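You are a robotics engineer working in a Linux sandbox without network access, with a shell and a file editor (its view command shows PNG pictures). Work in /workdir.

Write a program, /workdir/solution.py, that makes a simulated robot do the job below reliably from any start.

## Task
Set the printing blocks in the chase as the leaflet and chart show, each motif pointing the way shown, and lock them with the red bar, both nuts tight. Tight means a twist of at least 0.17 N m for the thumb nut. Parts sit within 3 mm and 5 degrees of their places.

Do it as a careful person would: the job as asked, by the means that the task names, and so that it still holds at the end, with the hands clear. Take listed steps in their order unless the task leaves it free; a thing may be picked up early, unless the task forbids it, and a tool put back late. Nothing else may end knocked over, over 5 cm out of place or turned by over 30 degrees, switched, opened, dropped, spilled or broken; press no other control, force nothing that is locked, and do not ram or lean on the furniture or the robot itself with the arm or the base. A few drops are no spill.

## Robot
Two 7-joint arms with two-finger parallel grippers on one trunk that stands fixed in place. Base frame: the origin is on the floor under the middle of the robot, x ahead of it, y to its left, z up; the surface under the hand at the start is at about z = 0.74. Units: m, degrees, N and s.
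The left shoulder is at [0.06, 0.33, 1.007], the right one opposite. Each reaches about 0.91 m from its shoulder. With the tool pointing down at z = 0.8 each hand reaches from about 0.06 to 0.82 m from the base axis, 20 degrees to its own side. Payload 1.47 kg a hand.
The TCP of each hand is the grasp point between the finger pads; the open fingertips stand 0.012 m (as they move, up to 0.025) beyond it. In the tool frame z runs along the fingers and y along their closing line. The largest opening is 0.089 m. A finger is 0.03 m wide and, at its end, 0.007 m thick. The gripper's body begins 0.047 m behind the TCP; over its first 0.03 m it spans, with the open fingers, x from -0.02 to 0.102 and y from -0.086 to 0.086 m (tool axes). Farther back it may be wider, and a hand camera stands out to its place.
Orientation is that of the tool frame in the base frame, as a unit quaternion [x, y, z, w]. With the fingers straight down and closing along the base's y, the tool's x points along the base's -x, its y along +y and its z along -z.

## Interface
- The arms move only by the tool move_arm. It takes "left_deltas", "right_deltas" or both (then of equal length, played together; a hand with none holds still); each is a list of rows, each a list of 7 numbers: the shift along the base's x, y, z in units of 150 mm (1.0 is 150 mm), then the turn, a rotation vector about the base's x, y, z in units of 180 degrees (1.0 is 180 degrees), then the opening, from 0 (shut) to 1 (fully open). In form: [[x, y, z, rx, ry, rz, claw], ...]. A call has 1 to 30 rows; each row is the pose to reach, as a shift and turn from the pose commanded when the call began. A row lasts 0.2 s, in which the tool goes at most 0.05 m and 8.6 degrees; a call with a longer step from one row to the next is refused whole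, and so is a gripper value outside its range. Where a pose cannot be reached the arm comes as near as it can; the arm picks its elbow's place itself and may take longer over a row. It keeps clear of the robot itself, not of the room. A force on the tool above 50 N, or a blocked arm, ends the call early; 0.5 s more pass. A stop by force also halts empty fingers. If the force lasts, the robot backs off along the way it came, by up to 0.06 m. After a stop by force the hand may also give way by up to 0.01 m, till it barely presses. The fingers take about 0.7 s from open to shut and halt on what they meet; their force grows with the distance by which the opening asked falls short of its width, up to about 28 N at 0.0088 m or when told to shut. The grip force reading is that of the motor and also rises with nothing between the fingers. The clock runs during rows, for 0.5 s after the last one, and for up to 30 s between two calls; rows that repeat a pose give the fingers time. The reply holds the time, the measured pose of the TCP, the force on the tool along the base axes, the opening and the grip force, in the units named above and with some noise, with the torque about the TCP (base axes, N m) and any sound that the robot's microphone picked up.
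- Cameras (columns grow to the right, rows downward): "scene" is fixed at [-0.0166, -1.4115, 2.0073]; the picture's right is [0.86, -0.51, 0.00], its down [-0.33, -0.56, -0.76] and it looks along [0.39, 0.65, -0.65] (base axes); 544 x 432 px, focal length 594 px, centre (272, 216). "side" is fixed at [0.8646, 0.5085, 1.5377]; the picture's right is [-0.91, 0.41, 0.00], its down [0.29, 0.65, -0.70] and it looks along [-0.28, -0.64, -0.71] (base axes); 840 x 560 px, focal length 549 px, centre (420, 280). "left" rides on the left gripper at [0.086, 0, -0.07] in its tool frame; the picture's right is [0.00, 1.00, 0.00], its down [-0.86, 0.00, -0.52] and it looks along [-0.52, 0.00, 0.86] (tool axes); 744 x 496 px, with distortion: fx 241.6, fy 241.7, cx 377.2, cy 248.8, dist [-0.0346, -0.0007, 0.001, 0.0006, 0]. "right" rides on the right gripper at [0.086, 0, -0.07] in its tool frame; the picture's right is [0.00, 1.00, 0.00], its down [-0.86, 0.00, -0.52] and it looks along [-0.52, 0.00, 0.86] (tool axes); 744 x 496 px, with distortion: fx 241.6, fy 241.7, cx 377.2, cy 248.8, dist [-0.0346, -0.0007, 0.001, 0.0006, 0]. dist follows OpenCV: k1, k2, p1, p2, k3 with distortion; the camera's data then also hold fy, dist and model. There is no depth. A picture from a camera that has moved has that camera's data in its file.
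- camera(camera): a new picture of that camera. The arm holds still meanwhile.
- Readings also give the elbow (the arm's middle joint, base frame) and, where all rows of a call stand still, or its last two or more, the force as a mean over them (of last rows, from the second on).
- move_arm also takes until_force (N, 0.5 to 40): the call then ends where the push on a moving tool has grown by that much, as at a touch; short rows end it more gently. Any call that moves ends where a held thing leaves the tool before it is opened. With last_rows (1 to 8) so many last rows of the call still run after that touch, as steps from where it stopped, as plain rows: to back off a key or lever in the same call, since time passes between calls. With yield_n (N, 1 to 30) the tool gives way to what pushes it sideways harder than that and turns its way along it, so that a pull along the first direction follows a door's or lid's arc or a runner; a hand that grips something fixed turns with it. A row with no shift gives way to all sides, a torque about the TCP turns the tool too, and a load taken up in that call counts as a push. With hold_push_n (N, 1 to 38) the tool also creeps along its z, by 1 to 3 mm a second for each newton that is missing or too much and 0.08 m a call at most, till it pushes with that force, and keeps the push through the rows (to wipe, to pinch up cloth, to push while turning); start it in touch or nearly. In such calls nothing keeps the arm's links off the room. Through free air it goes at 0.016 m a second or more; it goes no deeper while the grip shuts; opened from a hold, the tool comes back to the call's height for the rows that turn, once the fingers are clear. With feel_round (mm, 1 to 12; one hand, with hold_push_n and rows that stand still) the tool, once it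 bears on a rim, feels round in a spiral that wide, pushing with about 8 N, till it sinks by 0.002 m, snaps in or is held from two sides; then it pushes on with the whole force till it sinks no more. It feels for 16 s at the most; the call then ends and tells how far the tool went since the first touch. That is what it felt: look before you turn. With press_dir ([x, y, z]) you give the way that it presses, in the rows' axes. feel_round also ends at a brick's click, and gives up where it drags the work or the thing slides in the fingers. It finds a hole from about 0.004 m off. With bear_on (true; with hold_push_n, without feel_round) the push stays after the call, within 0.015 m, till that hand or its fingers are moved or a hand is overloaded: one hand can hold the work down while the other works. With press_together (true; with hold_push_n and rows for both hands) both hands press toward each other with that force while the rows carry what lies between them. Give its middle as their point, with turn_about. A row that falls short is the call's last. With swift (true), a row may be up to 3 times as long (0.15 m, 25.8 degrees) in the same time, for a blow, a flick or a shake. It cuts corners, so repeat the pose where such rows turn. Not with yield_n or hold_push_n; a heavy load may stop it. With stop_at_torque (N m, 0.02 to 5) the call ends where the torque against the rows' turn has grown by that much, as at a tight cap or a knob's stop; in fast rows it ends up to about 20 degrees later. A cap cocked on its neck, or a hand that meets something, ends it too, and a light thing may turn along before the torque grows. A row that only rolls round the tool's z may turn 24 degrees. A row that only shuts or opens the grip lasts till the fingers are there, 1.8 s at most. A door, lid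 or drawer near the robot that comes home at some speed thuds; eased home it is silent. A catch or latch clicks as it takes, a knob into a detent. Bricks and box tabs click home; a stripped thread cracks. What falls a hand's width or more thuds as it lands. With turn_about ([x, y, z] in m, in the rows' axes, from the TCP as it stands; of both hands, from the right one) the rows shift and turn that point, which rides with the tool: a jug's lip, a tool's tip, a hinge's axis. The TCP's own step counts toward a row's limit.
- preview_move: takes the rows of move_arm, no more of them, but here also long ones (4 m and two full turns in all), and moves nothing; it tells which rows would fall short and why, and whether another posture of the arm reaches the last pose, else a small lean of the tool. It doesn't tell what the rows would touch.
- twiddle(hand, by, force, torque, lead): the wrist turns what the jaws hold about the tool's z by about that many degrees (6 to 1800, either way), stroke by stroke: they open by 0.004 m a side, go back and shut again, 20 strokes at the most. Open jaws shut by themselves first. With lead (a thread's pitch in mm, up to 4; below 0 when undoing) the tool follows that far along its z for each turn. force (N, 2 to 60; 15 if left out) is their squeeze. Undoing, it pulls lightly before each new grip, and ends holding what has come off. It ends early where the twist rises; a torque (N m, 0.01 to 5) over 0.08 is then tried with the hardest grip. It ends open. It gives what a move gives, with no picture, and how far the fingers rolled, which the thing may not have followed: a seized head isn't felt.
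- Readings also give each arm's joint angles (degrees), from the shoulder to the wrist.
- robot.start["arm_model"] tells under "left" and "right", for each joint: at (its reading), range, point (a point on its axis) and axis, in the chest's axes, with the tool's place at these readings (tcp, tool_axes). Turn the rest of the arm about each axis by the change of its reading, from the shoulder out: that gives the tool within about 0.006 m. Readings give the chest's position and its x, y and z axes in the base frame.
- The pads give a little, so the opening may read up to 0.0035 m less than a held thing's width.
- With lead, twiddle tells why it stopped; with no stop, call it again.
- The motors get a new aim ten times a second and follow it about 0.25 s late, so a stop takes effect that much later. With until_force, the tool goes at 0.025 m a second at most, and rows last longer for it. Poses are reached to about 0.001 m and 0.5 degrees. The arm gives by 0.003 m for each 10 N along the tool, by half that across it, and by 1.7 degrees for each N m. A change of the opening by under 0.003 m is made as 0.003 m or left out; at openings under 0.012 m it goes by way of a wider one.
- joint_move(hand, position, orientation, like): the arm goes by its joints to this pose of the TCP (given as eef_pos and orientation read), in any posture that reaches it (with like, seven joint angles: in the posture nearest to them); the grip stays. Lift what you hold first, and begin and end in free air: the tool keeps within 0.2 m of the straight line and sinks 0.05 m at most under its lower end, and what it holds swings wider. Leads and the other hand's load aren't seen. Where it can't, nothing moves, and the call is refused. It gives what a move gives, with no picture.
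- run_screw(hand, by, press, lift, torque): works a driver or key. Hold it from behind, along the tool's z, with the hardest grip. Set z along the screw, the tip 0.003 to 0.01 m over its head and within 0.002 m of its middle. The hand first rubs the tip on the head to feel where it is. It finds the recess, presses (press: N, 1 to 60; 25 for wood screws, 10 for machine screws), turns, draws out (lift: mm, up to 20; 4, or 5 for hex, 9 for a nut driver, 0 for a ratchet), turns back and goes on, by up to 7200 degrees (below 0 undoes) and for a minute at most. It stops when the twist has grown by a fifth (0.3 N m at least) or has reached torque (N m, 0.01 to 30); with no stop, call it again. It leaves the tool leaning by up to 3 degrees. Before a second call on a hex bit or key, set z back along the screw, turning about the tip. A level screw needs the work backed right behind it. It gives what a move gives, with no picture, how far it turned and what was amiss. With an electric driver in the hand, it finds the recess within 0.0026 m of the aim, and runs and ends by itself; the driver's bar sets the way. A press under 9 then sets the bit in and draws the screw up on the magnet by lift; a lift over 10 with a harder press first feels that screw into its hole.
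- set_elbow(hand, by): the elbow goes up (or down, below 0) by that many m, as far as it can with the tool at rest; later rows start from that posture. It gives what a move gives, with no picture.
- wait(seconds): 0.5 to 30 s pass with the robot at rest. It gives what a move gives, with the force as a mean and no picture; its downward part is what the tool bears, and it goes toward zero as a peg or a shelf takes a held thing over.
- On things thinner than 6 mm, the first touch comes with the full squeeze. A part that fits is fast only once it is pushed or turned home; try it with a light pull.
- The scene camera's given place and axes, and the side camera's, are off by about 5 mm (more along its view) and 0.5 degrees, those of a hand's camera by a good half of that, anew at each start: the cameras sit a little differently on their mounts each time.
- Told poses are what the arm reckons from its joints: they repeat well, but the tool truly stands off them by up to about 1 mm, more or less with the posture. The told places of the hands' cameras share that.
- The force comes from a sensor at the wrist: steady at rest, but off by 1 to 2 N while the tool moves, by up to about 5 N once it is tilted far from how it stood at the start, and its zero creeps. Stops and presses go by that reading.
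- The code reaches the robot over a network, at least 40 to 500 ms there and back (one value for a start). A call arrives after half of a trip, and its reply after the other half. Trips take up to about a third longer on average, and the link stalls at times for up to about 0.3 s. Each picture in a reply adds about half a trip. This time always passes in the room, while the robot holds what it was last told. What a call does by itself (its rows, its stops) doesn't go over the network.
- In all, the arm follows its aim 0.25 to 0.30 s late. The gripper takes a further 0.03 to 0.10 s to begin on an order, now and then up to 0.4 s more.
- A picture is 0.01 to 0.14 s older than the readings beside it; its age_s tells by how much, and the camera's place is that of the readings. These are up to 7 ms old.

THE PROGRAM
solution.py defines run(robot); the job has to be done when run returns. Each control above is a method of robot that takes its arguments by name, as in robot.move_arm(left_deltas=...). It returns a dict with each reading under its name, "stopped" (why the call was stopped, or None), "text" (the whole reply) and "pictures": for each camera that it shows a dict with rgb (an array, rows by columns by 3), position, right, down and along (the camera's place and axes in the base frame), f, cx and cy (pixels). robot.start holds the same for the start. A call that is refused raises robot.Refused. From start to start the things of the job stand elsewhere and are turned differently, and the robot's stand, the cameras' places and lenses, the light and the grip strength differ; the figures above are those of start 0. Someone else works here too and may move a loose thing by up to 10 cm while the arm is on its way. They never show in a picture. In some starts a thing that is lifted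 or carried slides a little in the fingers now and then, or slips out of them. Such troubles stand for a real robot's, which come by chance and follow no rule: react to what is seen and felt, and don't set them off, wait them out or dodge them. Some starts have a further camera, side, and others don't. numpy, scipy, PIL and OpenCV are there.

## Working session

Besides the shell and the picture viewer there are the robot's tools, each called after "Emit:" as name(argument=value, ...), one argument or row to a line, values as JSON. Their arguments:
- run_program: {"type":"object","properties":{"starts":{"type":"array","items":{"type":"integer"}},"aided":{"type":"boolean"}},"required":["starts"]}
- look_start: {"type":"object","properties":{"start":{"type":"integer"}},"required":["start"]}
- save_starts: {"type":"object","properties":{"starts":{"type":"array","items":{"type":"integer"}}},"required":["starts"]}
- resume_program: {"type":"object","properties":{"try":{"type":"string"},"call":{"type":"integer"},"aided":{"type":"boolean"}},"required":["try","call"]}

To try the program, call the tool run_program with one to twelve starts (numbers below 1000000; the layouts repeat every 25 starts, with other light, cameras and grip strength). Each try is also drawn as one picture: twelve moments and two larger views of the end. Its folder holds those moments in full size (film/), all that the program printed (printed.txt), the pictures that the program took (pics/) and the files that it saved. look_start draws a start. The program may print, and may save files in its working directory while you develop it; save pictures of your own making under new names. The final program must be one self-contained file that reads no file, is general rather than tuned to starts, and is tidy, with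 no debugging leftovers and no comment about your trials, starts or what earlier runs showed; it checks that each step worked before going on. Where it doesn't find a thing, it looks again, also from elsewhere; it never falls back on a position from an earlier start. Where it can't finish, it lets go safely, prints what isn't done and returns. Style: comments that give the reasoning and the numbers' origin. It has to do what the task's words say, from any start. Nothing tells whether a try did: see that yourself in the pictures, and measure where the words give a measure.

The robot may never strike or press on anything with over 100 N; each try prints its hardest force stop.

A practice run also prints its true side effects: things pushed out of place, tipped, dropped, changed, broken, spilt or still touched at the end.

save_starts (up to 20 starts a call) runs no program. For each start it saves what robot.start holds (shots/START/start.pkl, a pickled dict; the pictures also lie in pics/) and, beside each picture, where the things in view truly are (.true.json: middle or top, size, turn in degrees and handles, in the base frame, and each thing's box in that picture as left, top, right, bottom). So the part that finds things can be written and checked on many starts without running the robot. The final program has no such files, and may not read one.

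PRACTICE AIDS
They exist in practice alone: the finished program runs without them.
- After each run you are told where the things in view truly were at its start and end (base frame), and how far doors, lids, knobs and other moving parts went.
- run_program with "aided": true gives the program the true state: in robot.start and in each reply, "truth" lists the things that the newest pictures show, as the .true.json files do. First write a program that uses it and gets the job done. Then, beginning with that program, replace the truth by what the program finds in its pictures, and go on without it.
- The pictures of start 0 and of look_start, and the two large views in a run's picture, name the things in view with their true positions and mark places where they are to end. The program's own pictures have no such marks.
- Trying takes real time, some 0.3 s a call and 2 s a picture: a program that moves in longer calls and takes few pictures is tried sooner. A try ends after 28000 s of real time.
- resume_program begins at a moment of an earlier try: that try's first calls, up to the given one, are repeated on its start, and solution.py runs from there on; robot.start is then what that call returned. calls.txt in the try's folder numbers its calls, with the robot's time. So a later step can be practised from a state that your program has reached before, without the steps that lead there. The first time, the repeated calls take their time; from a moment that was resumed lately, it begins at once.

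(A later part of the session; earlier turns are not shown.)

View /workdir/pics/a.png

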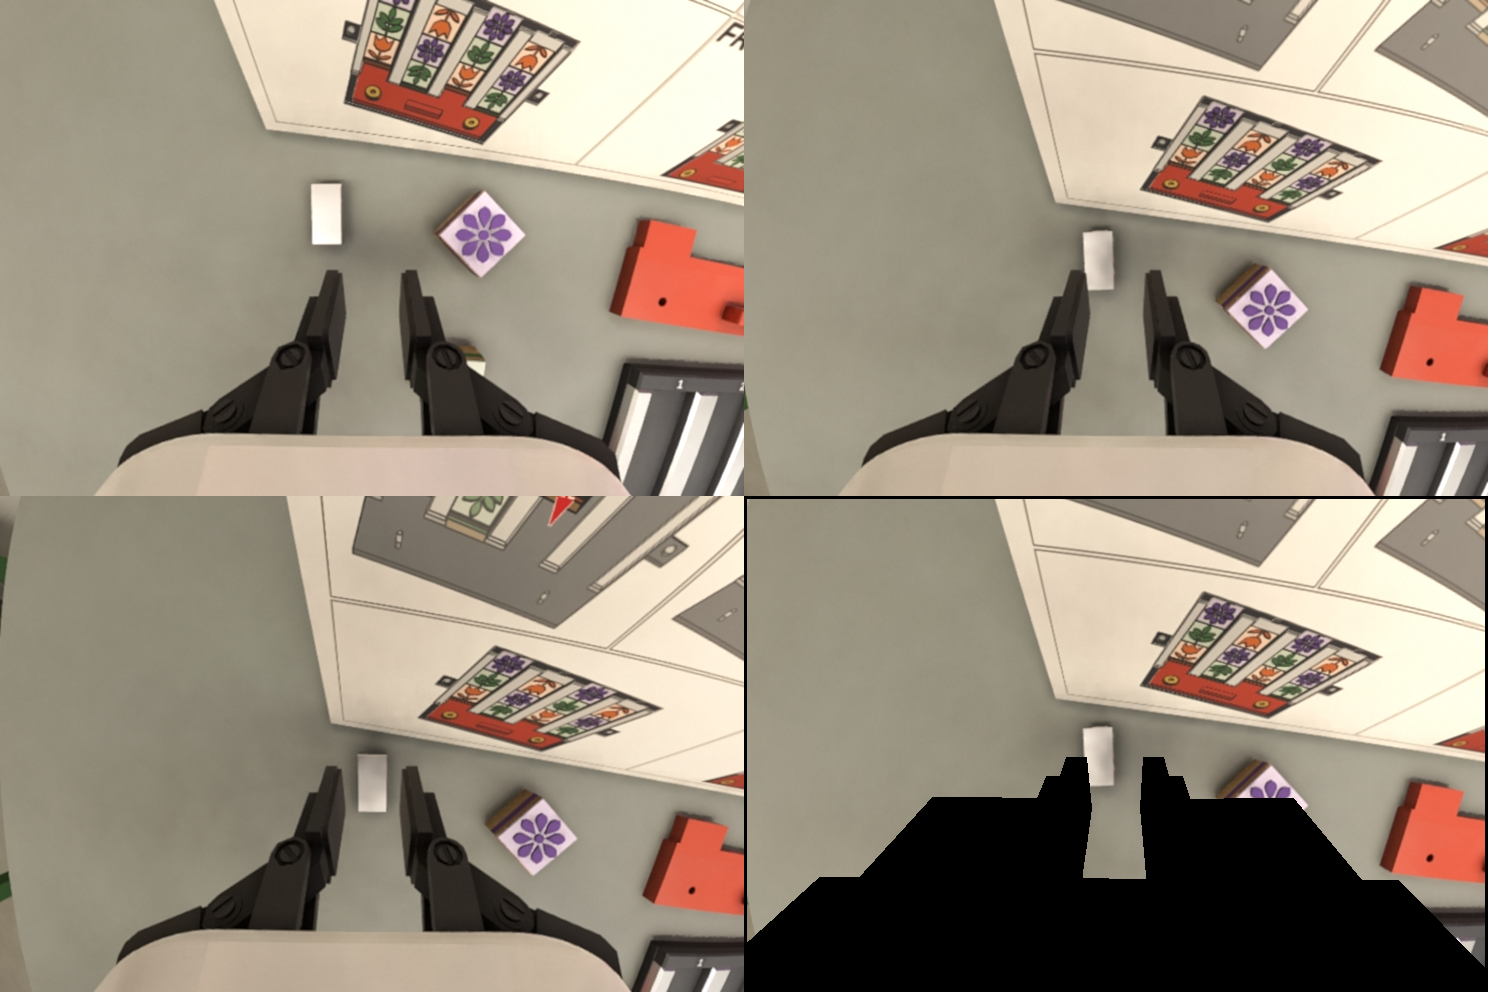

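```bash
cd /workdir && cat build.sh && wc -l src/* dev/*.py && cat src/1_shapes.py src/2_vision.py
```

```text
#!/bin/sh
cd /workdir
if [ "$1" = final ]; then cat src/[1-9]*.py > solution.py; else cat src/[1-9]*.py dev/log.py > solution.py; fi
python -c "import ast;ast.parse(open('solution.py').read())" && wc -l solution.py
  228 src/1_shapes.py
  299 src/2_vision.py
  164 src/3_hand.py
  203 src/4_plan.py
  260 src/5_job.py
   21 dev/cam.py
   55 dev/common.py
   28 dev/exphead.py
  107 dev/geo.py
   22 dev/geo2.py
  113 dev/geo3.py
   70 dev/log.py
   14 dev/motif.py
   19 dev/t1.py
   19 dev/t10.py
   17 dev/t2.py
   24 dev/t3.py
   29 dev/t4.py
   31 dev/t5.py
   16 dev/t6.py
   22 dev/t7.py
    7 dev/t8.py
   45 dev/t9.py
 1813 total
"""Set a half-drop repeat of printing blocks in the chase and lock it with the bar and two nuts.

The hand cameras find the parts by their patterns and measure them by fitting edge models.
The job follows the leaflet: spacers, columns 1 to 4, bar, nuts. Each part is looked at just
before it is gripped, looked at again in the fingers over its place, put in by touch and
checked in a further picture. A part that can't go straight to its place (too far away, or
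turned so that the wrist can't follow) is first set down at a better spot.

Units are metres, degrees and newtons. A pose is a 4 x 4 matrix in the base frame.
"""
import copy
import itertools
from collections import namedtuple

import cv2
import numpy as np
from scipy import ndimage
from scipy.spatial import Delaunay
from scipy.spatial.transform import Rotation

MM = 0.001

# ---------------------------------------------------------------------------------------------
# The kit. Sizes are measured in close-up pictures and by touch. Each part's frame has its
# origin under it; x is the way that a motif points, or the way to the chase's numbered head.
# ---------------------------------------------------------------------------------------------
TABLE = 0.74              # as the task gives it
PLATE = 8 * MM            # the chase's floor above the table
RAIL_TOP = 16 * MM        # rails and head wall above the table; the rails have 2 mm chamfers
PITCH = 62 * MM           # from lane to lane; a lane is 0.8 mm wider than a block
STUD_X, STUD_Y = -178 * MM, 85 * MM     # from the middle of the head wall's inner face
NUT_TRAVEL = 5.6 * MM     # a nut slips over the stud's plain tip and stops this far over the bar
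BAR_THICK = 10 * MM
MOTIFS = ("flower", "leaf", "tulip")
KIT = {"flower": 4, "leaf": 4, "tulip": 4, "spacer": 2, "bar": 1, "nut": 2}

# The chart, from the head down: (motif, the way it points in degrees). Columns 2 and 4 begin
# with a half spacer and have their motifs upside down.
ODD_COLUMN = (("flower", 0), ("leaf", 0), ("tulip", 0))
EVEN_COLUMN = (("tulip", 180), ("flower", 0), ("leaf", 180))


def pose(x=0.0, y=0.0, z=0.0, yaw=0.0):
    T = np.eye(4)
    c, s = np.cos(np.radians(yaw)), np.sin(np.radians(yaw))
    T[:2, :2] = [[c, -s], [s, c]]
    T[:3, 3] = x, y, z
    return T


def small_move(d):
    """The pose of a shift d[:3] and a rotation vector d[3:] (radians)."""
    T = np.eye(4)
    T[:3, :3] = Rotation.from_rotvec(d[3:]).as_matrix()
    T[:3, 3] = d[:3]
    return T


def shifted(T, by):
    T = T.copy()
    T[:3, 3] += by
    return T


def raised(T, dz):
    return shifted(T, (0, 0, dz))


def inv(T):
    return np.linalg.inv(T)


def transform(T, points):
    return np.asarray(points) @ T[:3, :3].T + T[:3, 3]


def yaw_of(T):
    return np.degrees(np.arctan2(T[1, 0], T[0, 0]))


def tilt_of(T):
    return np.degrees(np.arccos(np.clip(T[2, 2], -1, 1)))


def wrap(angle, period=360.0):
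    return (angle + period / 2) % period - period / 2


def apart(A, B):
    """Distance between two poses as seen from above."""
    return np.hypot(*(A[:2, 3] - B[:2, 3]))


def turn_between(A, B):
    return np.degrees(Rotation.from_matrix(A[:3, :3].T @ B[:3, :3]).magnitude())


class Shape:
    """A part as solid boxes (for hiding and clearance) and as points on its visible edges.

    Each edge point has a direction and the normal of a face that has to look at the camera;
    with a second normal, that face has to look away, so that the edge is an outline.
    """

    def __init__(self, top, symmetry, spacing):
        self.top = top * MM             # height of the face that carries the pattern
        self.symmetry = symmetry        # the turn after which the part looks the same
        self.spacing = spacing
        self.boxes = np.zeros((0, 2, 3))
        self.edges = np.zeros((0, 4, 3))

    def box(self, x0, x1, y0, y1, z0, z1):
        self.boxes = np.vstack([self.boxes, np.array([[[x0, y0, z0], [x1, y1, z1]]]) * MM])

    def line(self, a, b, facing=(0, 0, 1), away=(0, 0, 0)):
        a, b = np.array(a, float), np.array(b, float)
        length = np.linalg.norm(b - a)
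        steps = np.linspace(0, 1, max(int(length / self.spacing), 1) + 2)[1:-1]
        points = [((a + t * (b - a)) * MM, (b - a) / length, facing, away) for t in steps]
        self.edges = np.vstack([self.edges, points])

    def rim(self, x0, x1, y0, y1, z, slope=0, outline=False, skip=None):
        """A level rectangle; the face beside each edge slopes outward by `slope` degrees."""
        s, c = np.sin(np.radians(slope)), np.cos(np.radians(slope))
        sides = {"-x": ((x0, y0), (x0, y1), (-1, 0)), "+x": ((x1, y0), (x1, y1), (1, 0)),
                 "-y": ((x0, y0), (x1, y0), (0, -1)), "+y": ((x0, y1), (x1, y1), (0, 1))}
        for name, (a, b, (nx, ny)) in sides.items():
            if name != skip:
                self.line((*a, z), (*b, z), (nx * s, ny * s, c), (nx * outline, ny * outline, 0))

    def ring(self, x, y, z, radius, count, wall=False):
        for a in np.arange(count) * 2 * np.pi / count:
            out = np.array([np.cos(a), np.sin(a), 0])
            middle, along = (x, y, z) + radius * out, np.array([-out[1], out[0], 0]) * 0.1
            self.line(middle - along, middle + along, out if wall else (0, 0, 1))


def make_shapes():
    """The numbers here are millimetres."""
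    block = Shape(top=22.3, symmetry=360, spacing=2)
    block.box(-20, 20, -20, 20, 0, 23)
    block.rim(-19.6, 19.6, -19.6, 19.6, 21.3)           # the white face; the motif stands on it
    block.rim(-20, 20, -20, 20, 0, slope=90)
    flower = Shape(top=22.3, symmetry=90, spacing=2)
    flower.boxes, flower.edges = block.boxes, block.edges

    spacer = Shape(top=15, symmetry=180, spacing=2)
    spacer.box(-10, 10, -20, 20, 0, 15)
    spacer.rim(-9.8, 9.8, -19.8, 19.8, 14.8)
    spacer.rim(-10, 10, -20, 20, 0, slope=90)
    for x, y in itertools.product((-1, 1), repeat=2):
        spacer.line((10 * x, 20 * y, 0), (10 * x, 20 * y, 15), (x, 0, 0), (0, y, 0))
        spacer.line((10 * x, 20 * y, 0), (10 * x, 20 * y, 15), (0, y, 0), (x, 0, 0))

    nut = Shape(top=12, symmetry=1, spacing=2)
    nut.box(-12, 12, -12, 12, 0, 12)
    nut.ring(0, 0, 12, 12.3, 40)
    nut.ring(0, 0, 12, 3.3, 12)
    nut.ring(0, 0, 0, 12.3, 40, wall=True)

    bar = Shape(top=10, symmetry=360, spacing=3)        # its origin lies between the two holes
    bar.box(-16, 36, -115, 115, 0, 10)
    bar.box(-6, 6, -30, 30, 10, 22)                     # the handle
    bar.rim(-16.1, 36.1, -115.1, 115.1, 9.8, skip="+x")
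    bar.rim(-16.1, 36.1, -115.1, 115.1, 0, slope=90, skip="+x")
    for y0, y1 in ((-115, -50.6), (-11.4, 73.4)):
        bar.line((36.1, y0, 9.8), (36.1, y1, 9.8))
    for y in (93, -31):                                 # the teeth for lanes 1 and 3
        bar.box(36, 56, y - 19.6, y + 19.6, 0, 10)
        bar.rim(36.1, 56.1, y - 19.6, y + 19.6, 9.8, skip="-x")
    for y in (-85, 85):
        bar.ring(0, y, 9.8, 3.2, 12)

    chase = Shape(top=15, symmetry=360, spacing=5)
    chase.box(-198, 14, -128, 128, 0, 6.5)
    chase.box(0, 14, -128, 128, 0, 14.6)
    chase.rim(-197.7, -141, -127.8, 127.8, 6.5, outline=True, skip="+x")
    chase.rim(0, 13.8, -127.8, 127.8, 14.6, outline=True)
    for y0, y1 in RAILS:
        chase.box(-140, 0, y0, y1, 0, 14)
        chase.rim(-138, -2, y0 + 2, y1 - 2, 15.7)
        chase.rim(-140, 0, y0, y1, 13.7, slope=45, skip="+x")
    for y in (-1, 1):
        chase.box(-181, -175, 85 * y - 3, 85 * y + 3, 0, 28)        # stud
        chase.box(-87, -63, 137 * y - 10, 137 * y + 10, 0, 9)       # screwed-down lug

    fingers = Shape(top=0, symmetry=360, spacing=1)     # wide open, in the tool's frame
    for y in (-1, 1):
        fingers.line((14.7, 46.4 * y, 11.4), (14.7, 50.5 * y, 11.4), (1, 0, 0))         # tip
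        fingers.line((14.7, 52.1 * y, 2.5), (14.7, 52.1 * y, 10.5), (1, 0, 0))          # back
        fingers.line((-12, 44.4 * y, 11), (11, 44.4 * y, 11), (0, -y, 0))               # pad
        fingers.line((-14.3, 44.4 * y, -14), (-14.3, 44.4 * y, 8.5), (0, -y, 0))
    return {"flower": flower, "leaf": block, "tulip": block, "spacer": spacer, "nut": nut,
            "bar": bar, "chase": chase, "fingers": fingers}


RAILS = ((-128, -113.4), (-72.6, -51.4), (-10.6, 10.6), (51.4, 72.6), (113.4, 128))    # mm
SHAPES = make_shapes()


class Thing:
    """A part as last seen; `score` is how well the picture matched."""

    def __init__(self, kind, T, score=1.0):
        self.kind, self.T, self.score = kind, T, score
        self.shape = SHAPES[kind]

    def distance(self, points):
        """How far the nearest of the points is from the part (0 if inside)."""
        local = transform(inv(self.T), points)[:, None]
        boxes = self.shape.boxes
        outside = np.maximum(np.maximum(boxes[:, 0] - local, local - boxes[:, 1]), 0)
        return np.linalg.norm(outside, axis=2).min()

    def hides(self, points, eye):
        """Which of the points have this part between them and the eye (slab test)."""
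        back = inv(self.T)
        start = transform(back, points)[:, None]
        ray = transform(back, eye) - start + 1e-9
        lo = (self.shape.boxes[:, 0] + 0.4 * MM - start) / ray
        hi = (self.shape.boxes[:, 1] - 0.4 * MM - start) / ray
        enter, leave = np.minimum(lo, hi).max(2), np.maximum(lo, hi).min(2)
        return ((enter < leave) & (enter > 0) & (enter < 1)).any(1)


def tip_reach(opening):
    """How far the fingertips stand beyond the TCP; felt on the table at several openings."""
    return np.interp(opening / MM, (0, 24, 40, 54, 72, 89), (24.5, 25, 24.2, 22.5, 18.5, 12)) * MM


# ---------------------------------------------------------------------------------------------
# Seeing
# ---------------------------------------------------------------------------------------------
class View:
    """One picture of a hand camera. `mount` corrects the camera's told pose."""

    def __init__(self, picture, tool, opening, mount, table_colour=None):
        self.rgb = picture["rgb"].astype(np.float32)
        self.told = np.eye(4)
        self.told[:3] = np.transpose([picture[k] for k in ("right", "down", "along", "position")])
        self.focal = np.array([picture["f"], picture.get("fy", picture["f"])])
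        self.centre = np.array([picture["cx"], picture["cy"]])
        self.dist = picture.get("dist", np.zeros(5))
        self.tool, self.opening = tool, opening
        self.set_mount(mount)
        if table_colour is None:
            table_colour = np.median(self.rgb[self.clear > 0], axis=0)
        self.table_colour = table_colour

    def set_mount(self, mount):
        self.camera = self.told @ mount
        self.clear = self.mask_gripper()

    @property
    def eye(self):
        return self.camera[:3, 3]

    def project(self, points):
        local = (points - self.eye) @ self.camera[:3, :3]
        x, y = np.moveaxis(local[..., :2] / np.maximum(local[..., 2:], MM), -1, 0)
        k1, k2, p1, p2, k3 = self.dist
        r2 = np.minimum(x * x + y * y, 5.0)         # the picture's corners lie at 4.7
        gain = 1 + r2 * (k1 + r2 * (k2 + r2 * k3))
        bent = (x * gain + 2 * p1 * x * y + p2 * (r2 + 2 * x * x),
                y * gain + p1 * (r2 + 2 * y * y) + 2 * p2 * x * y)
        return np.stack(bent, -1) * self.focal + self.centre

    def mask_gripper(self):
        """1 where the picture shows the room, 0 on the hand's own fingers, links and body."""
        half, tip = self.opening / 2 / MM, tip_reach(self.opening) / MM
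        boxes = [((-37, 38), (-55, 55), (-80, -45))]
        for side in (-1, 1):
            boxes += [((-17, 17), (side * (half - 0.5), side * (half + 9)), (tip - 25, tip + 2)),
                      ((-17, 17), (side * (half - 0.5), side * (half + 15)), (tip - 60, tip - 12)),
                      ((-22, 24), (side * half, side * (half + 48)), (-80, tip - 33))]
        clear = np.zeros(self.rgb.shape[:2], np.uint8)
        clear[3:-3, 3:-3] = 1
        for box in boxes:
            corners = transform(self.tool, np.array(list(itertools.product(*box))) * MM)
            cv2.fillConvexPoly(clear, cv2.convexHull(self.project(corners).astype(np.int32)), 0)
        return clear

    def sample(self, uv):
        return cv2.remap(self.rgb, uv.astype(np.float32), None, cv2.INTER_LINEAR)

    def shows(self, uv):
        grid = uv.astype(np.float32).reshape(-1, uv.shape[-2], 2)
        return cv2.remap(self.clear, grid, None, cv2.INTER_NEAREST).reshape(uv.shape[:-1]) > 0

    def plan_view(self, T, half, step):
        """The x-y plane of T seen square on: columns run along x and rows along y.

        Colours are divided by the table's, which takes out the camera's cast and brightness.
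        Also returns a weight for each point: 0 out of view, and highest close to the camera.
        """
        n = int(round(half / step))
        y, x = np.mgrid[-n:n + 1, -n:n + 1] * step
        points = transform(T, np.stack([x, y, 0 * x], -1))
        uv = self.project(points)
        weight = self.shows(uv) / ((points - self.eye) ** 2).sum(-1) ** 2
        return self.sample(uv) / self.table_colour, weight

    def find_edges(self, thing, others, span):
        """For each visible edge point of the model, the picture's edge within `span` pixels.

        Returns the model points, the edges' pixels and normals, and how many were looked for.
        """
        edges = thing.shape.edges
        points = transform(thing.T, edges[:, 0])
        along, facing, away = (edges[:, k] @ thing.T[:3, :3].T for k in (1, 2, 3))
        sight = self.eye - points
        sight /= np.linalg.norm(sight, axis=1, keepdims=True)
        uv = self.project(points)
        visible = ((sight * facing).sum(1) > 0.15) & ((sight * away).sum(1) <= 0) & self.shows(uv)
        for other in (thing, *others):
            visible[visible] = ~other.hides(points[visible], self.eye)
        if not visible.any():
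            return np.zeros((0, 3)), np.zeros((0, 2)), np.zeros((0, 2)), 0
        uv = uv[visible]
        tangent = self.project(points[visible] + 0.1 * MM * along[visible]) - uv
        tangent /= np.linalg.norm(tangent, axis=1, keepdims=True) + 1e-12
        normal = tangent[:, ::-1] * (1, -1)

        # Colour profiles across the edge, in quarter pixels and three pixels wide against grain.
        offsets = np.arange(-span - 2, span + 2.01, 0.25)
        across = uv[:, None] + normal[:, None] * offsets[:, None]
        profile = sum(self.sample(across + k * tangent[:, None]) for k in (-1, 0, 1)) / 3
        slope = ndimage.gaussian_filter1d(profile / self.table_colour, 2, axis=1, order=1)
        slope = 4 * np.linalg.norm(slope, axis=2)
        before, here, after = slope[:, :-2], slope[:, 1:-1], slope[:, 2:]
        offsets = offsets[1:-1]
        peaks = (here > before) & (here >= after) & (abs(offsets) <= span) & (here > 0.06)
        merit = peaks * np.sqrt(here) * np.exp(-0.5 * (offsets / (0.6 * span)) ** 2)
        row = np.flatnonzero(merit.max(1) > 0)
        best = merit.argmax(1)[row]
        a, b, c = before[row, best], here[row, best], after[row, best]
        shift = offsets[best] + 0.125 * (a - c) / (a - 2 * b + c)
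        found = uv[row] + normal[row] * shift[:, None]
        return edges[visible, 0][row], found, normal[row], len(uv)


def adjust(views, thing, others, sigma, spans, apply):
    """Find the unknowns x that lay the thing's model on the pictures' edges.

    apply(x) moves the thing or the cameras; sigma is how far each unknown may be off before
    looking. The search narrows through `spans`. Returns the share of edges that agree.
    """
    def misfit(x):
        apply(x * sigma)
        return np.concatenate([((view.project(transform(thing.T, p)) - uv) * normal).sum(1)
                               for view, (p, uv, normal, _) in zip(views, marks)])

    x = np.zeros(len(sigma))
    for span in spans:
        apply(x * sigma)
        marks = [view.find_edges(thing, others, span) for view in views]
        for _ in range(3):
            r = misfit(x)
            J = np.transpose([(misfit(x + 0.01 * e) - r) / 0.01 for e in np.eye(len(x))])
            weighted = J.T / (1 + (r / (0.3 * span)) ** 2)      # stray edges count little
            x -= np.linalg.solve(weighted @ J + np.eye(len(x)), weighted @ r + x)
    return (abs(misfit(x)) < 0.9).sum() / max(sum(mark[3] for mark in marks), 20)


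def leeway(shift, turn):
    """Priors for a pose, from millimetres and degrees."""
    return np.concatenate([np.array(shift) * MM, np.radians(turn)])


ON_TABLE = leeway((5, 5, 0.5), (0, 0, 5))       # the arms are true to within about 1 mm


def fit(views, thing, others=(), sigma=ON_TABLE, spans=(4, 2.5, 1.5, 1.5)):
    """The thing with its pose refined by its edges; its score is the share that agree."""
    fitted = Thing(thing.kind, thing.T)

    def apply(x):
        fitted.T = thing.T @ small_move(x)

    fitted.score = adjust(views, fitted, others, sigma, spans, apply)
    return fitted


def calibrate(views):
    """Find how the camera sits on its mount, which is told only to about 3 mm and 0.3 degrees.

    The open fingers are the one thing that stays put in these views, so their mean shows the
    fingers on a smooth ground. Returns the mount and the share of edges that agree.
    """
    blend, mount = copy.copy(views[0]), np.eye(4)
    blend.rgb = np.mean([view.rgb for view in views], axis=0)
    blend.clear = np.ones_like(blend.clear)

    def apply(x):
        mount[:] = small_move(x)
        blend.camera = blend.told @ mount

    score = adjust([blend], Thing("fingers", blend.tool), (), leeway((3, 3, 3), (0.2, 0.2, 0.2)),
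                   (20, 14, 10, 6, 3, 2, 1.5, 1.5), apply)
    return mount, score


def draw_pattern(kind, step):
    """What a part looks like square on, in the measure that `contrast` takes for it."""
    half_x, half_y = {"chase": (215, 145), "bar": (66, 125), "nut": (15, 15),
                      "spacer": (13, 23)}.get(kind, (18.5, 18.5))
    fine = 4
    nx, ny = int(half_x * MM / step), int(half_y * MM / step)
    canvas = np.zeros(((2 * ny + 1) * fine, (2 * nx + 1) * fine), np.float32)

    def fill(points, value=1.0):
        pixels = np.array(points) * MM / step * fine + (np.array(canvas.shape[::-1]) - 1) / 2
        cv2.fillPoly(canvas, [np.round(pixels * 16).astype(np.int32)], value, shift=4)

    def rectangle(x0, x1, y0, y1, value=1.0):
        fill([(x0, y0), (x1, y0), (x1, y1), (x0, y1)], value)

    def oval(a, b, half_width, value=1.0):
        a, b, t = np.array(a), np.array(b), np.linspace(0, 2 * np.pi, 24)[:, None]
        across = (b - a)[::-1] * (1, -1) / np.linalg.norm(b - a)
        fill((a + b) / 2 + (b - a) / 2 * np.cos(t) + across * half_width * np.sin(t), value)

    if kind == "flower":
        oval((-2.7, 0), (2.7, 0), 2.7)
        for a in np.arange(8) * np.pi / 4:
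            out = np.array([np.cos(a), np.sin(a)])
            oval(5.5 * out, 17.8 * out, 3.4)
    elif kind == "leaf":
        rectangle(-18.5, 5, -1, 1)
        oval((3.5, 0), (18.5, 0), 3.8)
        for side in (-1, 1):
            oval((-3.5, 0), (7, 14.5 * side), 3.9)
            oval((-12.5, 0), (-1.3, 16.8 * side), 3.9)
    elif kind == "tulip":
        rectangle(-18, 0, -1, 1)
        for side in (-1, 1):
            fill(np.array([(18, 0), (10.5, 5.8), (17, 12), (3, 10.7), (-3, 5), (-3, 0)]) * (1, side))
            oval((-16, side), (-7, 15.3 * side), 2.8)
    elif kind == "nut":
        oval((-12.3, 0), (12.3, 0), 12.3)
        oval((-3.3, 0), (3.3, 0), 3.3, 0.0)
    elif kind == "spacer":
        rectangle(-11, 11, -21, 21)
        rectangle(-8.6, 8.6, -18.6, 18.6, 0.0)
    elif kind == "bar":
        for (x0, y0, _), (x1, y1, _) in SHAPES["bar"].boxes / MM:
            rectangle(x0, x1, y0, y1)
    else:
        rectangle(-198, 14, -128, 128, -1.0)
        for y0, y1 in RAILS:
            rectangle(-140, 0, y0, y1, 0.0)
    return cv2.resize(canvas, None, fx=1 / fine, fy=1 / fine, interpolation=cv2.INTER_AREA)


def contrast(kind, colours):
    """The measure in which a part stands out from what lies round it."""
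    red, green, blue = np.moveaxis(colours, -1, 0)
    if kind in MOTIFS:                  # each ink is dark in some channel, the face in none
        return -colours.min(-1)
    if kind == "nut":
        return np.minimum(red, green) - blue
    if kind == "bar":
        return np.clip((red - green) / (red + 0.05), 0, 0.55)
    if kind == "chase":                 # the rails shine or don't, so only darkness counts
        return np.minimum(colours.mean(-1), 0.8)
    # A spacer mirrors the room and has no colour of its own: only its edges count.
    dx, dy = (cv2.Sobel(colours, cv2.CV_32F, *d) / 8 for d in ((1, 0), (0, 1)))
    return np.tanh(np.sqrt((dx * dx + dy * dy).mean(-1)) / 0.06)


PATTERN_STEP = {kind: {"chase": 4, "bar": 2.5}.get(kind, 1.5) * MM for kind in (*KIT, "chase")}
PATTERNS = {kind: draw_pattern(kind, step) for kind, step in PATTERN_STEP.items()}


def matches(views, guess, radius, turn=180, least=0.4):
    """What looks like the guessed part within `radius` and `turn` of it, the best match first.

    The views are merged on the plane of the part's top, so whatever is higher or lower blurs.
    """
    kind, shape = guess.kind, guess.shape
    pattern, step = PATTERNS[kind], PATTERN_STEP[kind]
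    margin = int(np.ceil(radius / step))
    size = np.array(pattern.shape[::-1]) + 2 * margin
    total, weights = 0, 1e-9
    for view in views:
        colours, weight = view.plan_view(guess.T @ pose(z=shape.top), np.hypot(*size) / 2 * step, step)
        total, weights = total + weight * contrast(kind, colours), weights + weight
    picture = (total / weights).astype(np.float32)
    # A faint chequer matches nothing, and keeps mere shadows and grain from scoring high.
    chequer = np.float32(0.1) * (np.indices(size[::-1]).sum(0) % 2).astype(np.float32)
    turn = min(turn, shape.symmetry / 2)
    found = []
    for yaw in np.linspace(-turn, turn, 2 * int(turn / 5) + 1):
        R = pose(yaw=yaw)[:2, :2]
        warp = np.column_stack([R, (len(picture) - 1) / 2 - R @ (size - 1) / 2])
        turned = cv2.warpAffine(picture, warp, tuple(map(int, size)),
                                flags=cv2.INTER_LINEAR | cv2.WARP_INVERSE_MAP)
        scores = cv2.matchTemplate(turned + chequer, pattern, cv2.TM_CCOEFF_NORMED)
        peaks = (scores > least) & (scores == cv2.dilate(scores, np.ones((15, 15))))
        for row, column in np.argwhere(peaks):
            shift = pose((column - margin) * step, (row - margin) * step)
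            found.append(Thing(kind, guess.T @ pose(yaw=yaw) @ shift, scores[row, column]))
    return best_apart(found)


def best_apart(things):
    """The things by falling score, without those that lie on a better one."""
    kept = []
    for thing in sorted(things, key=lambda thing: -thing.score):
        if all(apart(thing.T, better.T) > 20 * MM for better in kept):
            kept.append(thing)
    return kept


def find_boards(views, beyond):
    """Points (x, y) of the foot of the leaflet and of the chart, which stand past x = `beyond`.

    Nothing else on the table is white over a width of 80 mm.
    """
    half, step = 0.7, 4 * MM
    feet = [(np.inf, 0.0)]
    for view in views:
        colours, weight = view.plan_view(pose(beyond + half, 0, TABLE), half, step)
        white = ndimage.binary_opening((colours.min(-1) > 1.25) & (weight > 0), np.ones((20, 1)))
        feet += [(beyond + white[row].argmax() * step, row * step - half)
                 for row in np.flatnonzero(white.any(1))]
    return np.array(feet)
```

```bash
cd /workdir && cat src/3_hand.py src/4_plan.py
```

```text
# ---------------------------------------------------------------------------------------------
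# Moving
# ---------------------------------------------------------------------------------------------
FULL_OPENING = 0.0888
CRUISE = TABLE + 0.09       # a held part then hangs 20 mm over the filled chase
HOVER = 45 * MM             # from here the camera has the part in the middle of its picture


class Mishap(Exception):
    """A step didn't come out as planned; the job goes on after a new look."""


def tool_pose(position, heading, lean=0.0):
    """The tool pointing down, its camera toward `heading` and its fingers leaning that way."""
    T = pose(*position)
    T[:3, :3] = Rotation.from_euler("ZYX", (heading, -lean, 180), degrees=True).as_matrix()
    return T


def path(start, end, step, yaw=None):
    """Poses from start to end, at most `step` and 8 degrees apart, turning round z by `yaw`."""
    yaw = wrap(yaw_of(end) - yaw_of(start)) if yaw is None else yaw
    rest = Rotation.from_matrix((pose(yaw=yaw) @ start)[:3, :3].T @ end[:3, :3]).as_rotvec()
    shift = end[:3, 3] - start[:3, 3]
    turn = np.hypot(yaw, np.degrees(np.linalg.norm(rest)))
    count = int(max(np.linalg.norm(shift) / step, turn / 8)) + 1
    poses = []
    for t in np.arange(1, count + 1) / count:
        T = pose(yaw=t * yaw) @ start @ small_move((0, 0, 0, *(t * rest)))
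        T[:3, 3] = start[:3, 3] + t * shift
        poses.append(T)
    return poses


class Hand:
    """One arm: its readings, its camera and its moves, given as poses of the tool."""

    def __init__(self, robot, name):
        self.robot, self.name = robot, name
        self.side = 1 if name == "left" else -1
        model = robot.start["arm_model"][name]
        self.shoulder = np.add(robot.start["chest position"], model["point"][0])
        self.mount, self.calibrated = np.eye(4), False
        self.table_colour = None
        self.parked = False
        self.read(robot.start)
        self.aim = self.T               # the commanded pose, from which rows are counted
        self.asked = self.opening

    def read(self, reply):
        self.T = pose(*reply[self.name + "_eef_pos"])
        self.T[:3, :3] = Rotation.from_quat(reply[self.name + "_orientation"]).as_matrix()
        self.opening = reply[self.name + "_opening"]
        self.joints = reply[self.name + "_joint angles"]

    def command(self, control, **arguments):
        """Use a control that moves the tool by itself."""
        reply = control(hand=self.name, **arguments)
        self.read(reply)
        self.aim = self.T
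        return reply

    def bearing(self, T):
        return np.degrees(np.arctan2(T[1, 3] - self.shoulder[1], T[0, 3] - self.shoulder[0]))

    def wrist_roll(self, T):
        """The last joint's angle, counted like a yaw: 0 with the camera away from the shoulder."""
        return wrap(yaw_of(T) - self.bearing(T))

    def strain(self, T):
        """0 for an easy pose, about 1 at a limit of the arm and infinite beyond it.

        By the arm model the wrist's centre lies 0.247 m behind the TCP and 0.076 m beside the
        tool's axis, and at most 0.649 m from the shoulder. The last joint turns 175 degrees
        each way, of which the elbow's swing can take 40.
        """
        wrist = T[:3, 3] - 0.247 * T[:3, 2] - self.shoulder
        along = wrist @ T[:3, 2]
        stretch = np.hypot(along, np.sqrt(wrist @ wrist - along ** 2) - 0.076)
        roll = abs(self.wrist_roll(T))
        if not 0.17 < stretch < 0.637 or roll > 135 or wrist[0] < 0.12:
            return np.inf
        return (roll / 135) ** 4 + max(stretch - 0.61, 0.25 - stretch, 0) / 0.03

    def drawn_in(self, T, radius=0.6):
        """The pose, moved toward the shoulder till it is no farther off than `radius`."""
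        out = (T[:3, 3] - self.shoulder) * (1, 1, 0)
        return shifted(T, out * min(radius / np.linalg.norm(out) - 1, 0))

    def play(self, poses, **options):
        """Go through the poses. Returns why the arm stopped early, or None."""
        for first in range(0, len(poses), 20):          # 20 rows turn by under 180 degrees
            start, part = self.aim, poses[first:first + 20]
            rows = np.array([[*(T[:3, 3] - start[:3, 3]) / 0.15,
                              *Rotation.from_matrix(T[:3, :3] @ start[:3, :3].T).as_rotvec() / np.pi,
                              min(self.asked / FULL_OPENING, 1.0)] for T in part])
            reply = self.robot.move_arm(**{self.name + "_deltas": rows.tolist()}, **options)
            self.read(reply)
            end = part[-1]
            error = self.T[:3, 3] - end[:3, 3]
            if reply["stopped"] or np.linalg.norm(error) > 6 * MM or turn_between(end, self.T) > 3:
                self.aim = self.T
                return reply["stopped"] or "the arm fell short"
            # Joint friction leaves the tool about 0.5 mm off its aim at random. Going a little
            # by the reading takes out the error that a stop has put into the reckoned aim.
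            turn = Rotation.from_matrix(end[:3, :3].T @ self.T[:3, :3]).as_rotvec()
            self.aim = shifted(end @ small_move((0, 0, 0, *(0.3 * turn))), 0.3 * error)
        return None

    def follow(self, poses):
        """Go through poses in free air, where any stop is a mishap."""
        stopped = self.play(poses + poses[-1:])
        if stopped:
            raise Mishap(stopped)

    def move(self, target):
        self.follow(path(self.aim, target, 0.02))

    def feel(self, target, force, step=2.5 * MM):
        """Creep to the target or to a touch. The arm is 0.25 s late and gives 0.3 mm for each
        newton, so rows of 2.5 mm end about 10 N over the force asked for."""
        return self.play(path(self.aim, target, step), until_force=force)

    def travel(self, target):
        """Go to the target at a safe height.

        Turns are made near the robot, away from the leaflet and the limit of reach, and the
        way round that the last joint allows.
        """
        up, over = (raised(T, max(CRUISE - T[2, 3], 0)) for T in (self.aim, target))
        a, b = (up, over) if turn_between(up, over) < 15 else map(self.drawn_in, (up, over))
        yaw = wrap(yaw_of(b) - yaw_of(a))
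        roll = self.side * self.joints[6] + yaw - (self.bearing(b) - self.bearing(self.aim))
        yaw -= 360 * round((roll - self.wrist_roll(b)) / 360)
        self.parked = False
        self.follow(path(self.aim, up, 0.02) + path(up, a, 0.04) + path(a, b, 0.04, yaw)
                    + path(b, over, 0.04) + path(over, target, 0.02))

    def unwind(self):
        """Bring the elbow back over the arm; it creeps round as the moves add up."""
        if abs(self.joints[2]) > 80:
            self.travel(self.drawn_in(raised(self.aim, TABLE + 0.2 - self.aim[2, 3])))
            T = self.aim
            like = [-self.side * self.bearing(T), 0, 0, 110, 0, 70, self.side * self.wrist_roll(T)]
            self.command(self.robot.joint_move, position=T[:3, 3].tolist(), like=list(map(float, like)),
                         orientation=Rotation.from_matrix(T[:3, :3]).as_quat().tolist())

    def park(self):
        if not self.parked:
            self.travel(tool_pose((0.3, 0.55 * self.side, TABLE + 0.26), 40 * self.side))
            self.unwind()
            self.parked = True

    def set_opening(self, opening):
        self.asked = opening
        self.play([self.aim])

    def look(self):
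        picture = self.robot.camera(camera=self.name)["pictures"][self.name]
        view = View(picture, self.T, self.opening, self.mount, self.table_colour)
        self.table_colour = view.table_colour
        return view


# ---------------------------------------------------------------------------------------------
# Planning
# ---------------------------------------------------------------------------------------------
Place = namedtuple("Place", "name kind T")              # T in the chase's frame
Grip = namedtuple("Grip", "T width cost")               # T: the tool in the part's frame
Move = namedtuple("Move", "cost hand grip part drop")   # drop: where the part is to be let go

FINGER_GAP = 4 * MM         # between each open finger and the part


def leaflet():
    """The places, in the leaflet's order. Blocks are 40 mm long and spacers 20 mm."""
    lanes = {column: (2.5 - column) * PITCH for column in (1, 2, 3, 4)}
    places = [Place(f"the spacer of column {column}", "spacer", pose(-10 * MM, lanes[column], PLATE))
              for column in (2, 4)]
    for column, y in lanes.items():
        first, motifs = (20 * MM, ODD_COLUMN) if column % 2 else (40 * MM, EVEN_COLUMN)
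        places += [Place(f"the {motif} of column {column}", motif, pose(-first - 40 * MM * row, y, PLATE, yaw))
                   for row, (motif, yaw) in enumerate(motifs)]
    places.append(Place("the bar", "bar", pose(STUD_X, 0, PLATE)))
    places += [Place(f"the {name} nut", "nut", pose(STUD_X, y, PLATE + BAR_THICK))
               for name, y in (("left", STUD_Y), ("right", -STUD_Y))]
    return places


def make_grips(kind):
    """The ways to hold a part from above. Leaning about the closing line adds reach."""
    # Each style: turns, width, height of the fingertips (mm), largest lean, cost.
    if kind in MOTIFS:      # tips at 10.7 mm stay 2.7 mm over the rails; at 4 mm they hold better
        styles = [((0, 90, 180, 270), 40, 10.7, 16, 0.3), ((0, 90, 180, 270), 40, 4, 37, 0)]
    elif kind == "spacer":  # it stands too little over the rails to be held above them
        styles = [((90, 270), 20, 3, 37, 0), ((0, 180), 40, 3, 37, 0)]
    elif kind == "bar":     # by the ends or the sides of its handle
        styles = [((0, 180), 60, 11.5, 45, 0.5), ((90, 270), 12, 11.5, 16, 0)]
    else:
        styles = [(range(0, 360, 20), 25, 3, 37, 0)]
    grips = []
    for turns, width, height, most, cost in styles:
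        for turn, lean in itertools.product(turns, (0, 4, 8, 12, 16, 20, 25, 29, 33, 37, 41, 45)):
            if lean <= most:
                # A leaning finger, 30 mm wide, holds with its lower corner: bring that to the part.
                tips = pose(min(0.35 * lean, 9) * MM, 0, (height + 15 * np.sin(np.radians(lean))) * MM)
                T = pose(yaw=turn) @ tips @ tool_pose((0, 0, 0), 0, lean) @ pose(z=-tip_reach(width * MM))
                grips.append(Grip(T, width * MM, cost + lean / 10))
    return grips


GRIPS = {kind: make_grips(kind) for kind in KIT}


def finger_points(opening):
    """Points on the fingers in the tool's frame: 7.7 mm thick, and 13 mm from 18 mm up."""
    return np.array([(x, side * (opening / 2 / MM + out), tip_reach(opening) / MM - up)
                     for out, up in ((0, 0), (7.7, 0), (7.7, 9), (13, 18), (13, 30))
                     for side in (-1, 1) for x in range(-15, 16, 3)]) * MM


# Corners of the camera and of the finger links, in the tool's frame.
BODY_POINTS = np.array([(x, side * y, z) for side in (-1, 1) for x, y, z in
                        ((105, 25, -47), (115, 25, -80), (20, 86, -47), (-20, 86, -47))]) * MM


class Table:
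    """What is known of the table, and the choice of the next move."""

    def __init__(self, hands, chase, boards):
        self.hands, self.chase, self.boards = hands, chase, boards
        self.loose, self.placed = [], []
        self.area = None            # the hull of where the kit lay at first: table for certain

    def others(self, part=None):
        return [thing for thing in (self.chase, *self.placed, *self.loose) if thing is not part]

    def find_loose(self, views):
        """Find the parts that aren't placed yet. Returns whether all are there."""
        wanted = {kind: count - sum(part.kind == kind for part in self.placed) for kind, count in KIT.items()}
        self.loose, found = [], []
        for kind in filter(wanted.get, wanted):
            guesses = matches(views, Thing(kind, pose(0.55, -0.05, TABLE)), 0.72, least=0.5)
            found += self.confirm(views, guesses, KIT[kind] + 4)
        for part in best_apart(found):
            if wanted[part.kind]:
                wanted[part.kind] -= 1
                self.loose.append(part)
        return not any(wanted.values())

    def confirm(self, views, guesses, most, part=None):
        """Those of the first guesses on free table whose edges fit too.

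        Pattern times edges scores 0.5 to 0.9 for a part, and under 0.35 for a chance likeness.
        """
        found = []
        free = (guess for guess in guesses if self.room(guess.T[None, :3, 3] + (0, 0, MM), part) > 5 * MM)
        for guess in itertools.islice(free, most):
            found.append(fit(views, guess, self.others(part)))
            found[-1].score *= guess.score
        return [thing for thing in best_apart(found) if thing.score > 0.38]

    def find_again(self, part, view):
        """Measure a part anew. It may have been moved, by up to 0.1 m."""
        for radius, turn in ((8 * MM, 10), (0.12, 180)):
            for seen in self.confirm([view], matches([view], part, radius, turn), 4, part):
                part.T, part.score = seen.T, seen.score
                return
        raise Mishap(f"the {part.kind} isn't where it was")

    def room(self, points, part=None):
        """The least distance from the points to the boards or to any thing but `part`.

        The boards lean back by about 28 degrees, of which 22 are counted on.
        """
        middle = points.mean(0)
        room = min([thing.distance(points) for thing in self.others(part)
                    if thing.kind in ("chase", "bar") or np.hypot(*(thing.T - pose(*middle))[:2, 3]) < 0.16])
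        foremost = points[:, 0] - 0.4 * (points[:, 2] - TABLE)
        near = self.boards[self.boards[:, 0] < foremost.max() + room + 5 * MM]
        beside = abs(points[:, 1, None] - near[:, 1]) < 15 * MM
        return min(room, (near[:, 0] - 5 * MM - foremost[:, None])[beside].min(initial=np.inf))

    def pose_cost(self, hand, tool, opening, part=None):
        """The cost of bringing the fingers to a pose; infinite if they don't get there."""
        cost = hand.strain(tool)
        if cost < np.inf:
            room = self.room(transform(tool, np.vstack([finger_points(opening), BODY_POINTS])), part)
            cost += max(4 - room / MM, 0) if room > 1.2 * MM else np.inf
        return cost

    def grip_cost(self, hand, grip, T, part):
        return self.pose_cost(hand, T @ grip.T, grip.width + 2 * FINGER_GAP, part)

    def holds(self, part):
        """The ways to pick a part up where it lies."""
        ways = [Move(grip.cost + self.grip_cost(hand, grip, part.T, part) + 0.3 * hand.parked, hand, grip, part, None)
                for hand in self.hands for grip in GRIPS[part.kind]]
        return [way for way in ways if way.cost < np.inf]

    def deliveries(self, place):
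        """The ways to hold a part so that it can be put in at its place.

        A block goes into its lane 6 mm short and slides home in the fingers. If there is to be
        a finger in front of it, or the arm is too short, it goes in farther back and is pushed.
        """
        goal = self.chase.T @ place.T
        drops = {"bar": [(0, 0)], "nut": [(0, 0)]}.get(place.kind, [(6, 0), (17, 2), (45, 2.5)])
        turns = range(0, 360, max(SHAPES[place.kind].symmetry, 60))
        ways = []
        for hand, grip in itertools.product(self.hands, GRIPS[place.kind]):
            options = [(extra + self.grip_cost(hand, grip, drop, None), drop)
                       for back, extra in drops for turn in turns
                       for drop in [shifted(goal, -back * MM * self.chase.T[:3, 0]) @ pose(yaw=turn)]]
            cost, drop = min(options, key=lambda option: option[0])
            if cost < np.inf:
                ways.append(Move(cost, hand, grip, None, drop))
        return ways

    def free_spots(self, part, near):
        """Poses on the table with room for the part and for fingers, the nearest first."""
        grid = [pose(x, y, TABLE) for x in np.arange(0.3, 0.75, 0.025) for y in np.arange(-0.6, 0.6, 0.025)]
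        outline = part.shape.edges[::3, 0]
        for spot in sorted(grid, key=lambda spot: sum(apart(spot, T) for T in near)):
            if self.area.find_simplex(spot[:2, 3]) >= 0 and self.room(spot[None, :3, 3], part) > 55 * MM:
                for yaw in range(0, min(part.shape.symmetry, 360), 30):
                    points = transform(spot @ pose(yaw=yaw), outline)
                    if self.room(points, part) > 25 * MM and (self.area.find_simplex(points[:, :2]) >= 0).all():
                        yield spot @ pose(yaw=yaw)

    def by_way_of_table(self, part, deliveries):
        """The best move of a part to a spot from where it can go to its place, or None."""
        holds, best = self.holds(part), None
        turns = [pose(yaw=turn) for turn in range(0, 360, max(part.shape.symmetry, 60))]
        spots = self.free_spots(part, (part.T, self.chase.T @ pose(STUD_X))) if holds else ()
        for count, spot in enumerate(spots):
            if best and best.cost < 2 + count / 50:     # grow less choosy as the spots get farther
                break
            then = min(way.cost + way.grip.cost + way.hand.strain(spot @ turn @ way.grip.T)
                       for way in deliveries for turn in turns[:4])
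            for way, turn in itertools.product(holds if then < np.inf else (), turns):
                cost = then + way.cost + way.hand.strain(spot @ turn @ way.grip.T)
                if cost < (best.cost if best else np.inf):
                    best = way._replace(cost=cost, drop=spot @ turn)
        return best

    def next_move(self, place):
        """The next move toward filling the place, and whether it ends at the place."""
        parts = [part for part in self.loose if part.kind == place.kind]
        deliveries = self.deliveries(place)
        # The columns are set from left to right, so the parts on the left are used up first.
        direct = [way._replace(cost=way.cost + hold.cost - 2 * part.T[1, 3], part=part)
                  for part in parts for hold in self.holds(part)
                  for way in deliveries if way.hand is hold.hand and way.grip is hold.grip]
        if direct:
            return min(direct, key=lambda move: move.cost), True
        if deliveries:
            # A part that is hemmed in is freed by moving a neighbour away.
            neighbours = [thing for thing in self.loose if thing not in parts
                          and any(apart(thing.T, part.T) < 0.08 for part in parts)]
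            for group, then in ((parts, deliveries), (neighbours, None)):
                moves = [self.by_way_of_table(part, then or self.holds(part)) for part in group]
                if any(moves):
                    return min(filter(None, moves), key=lambda move: move.cost), False
        raise Mishap(f"no way to bring a {place.kind} there")
```

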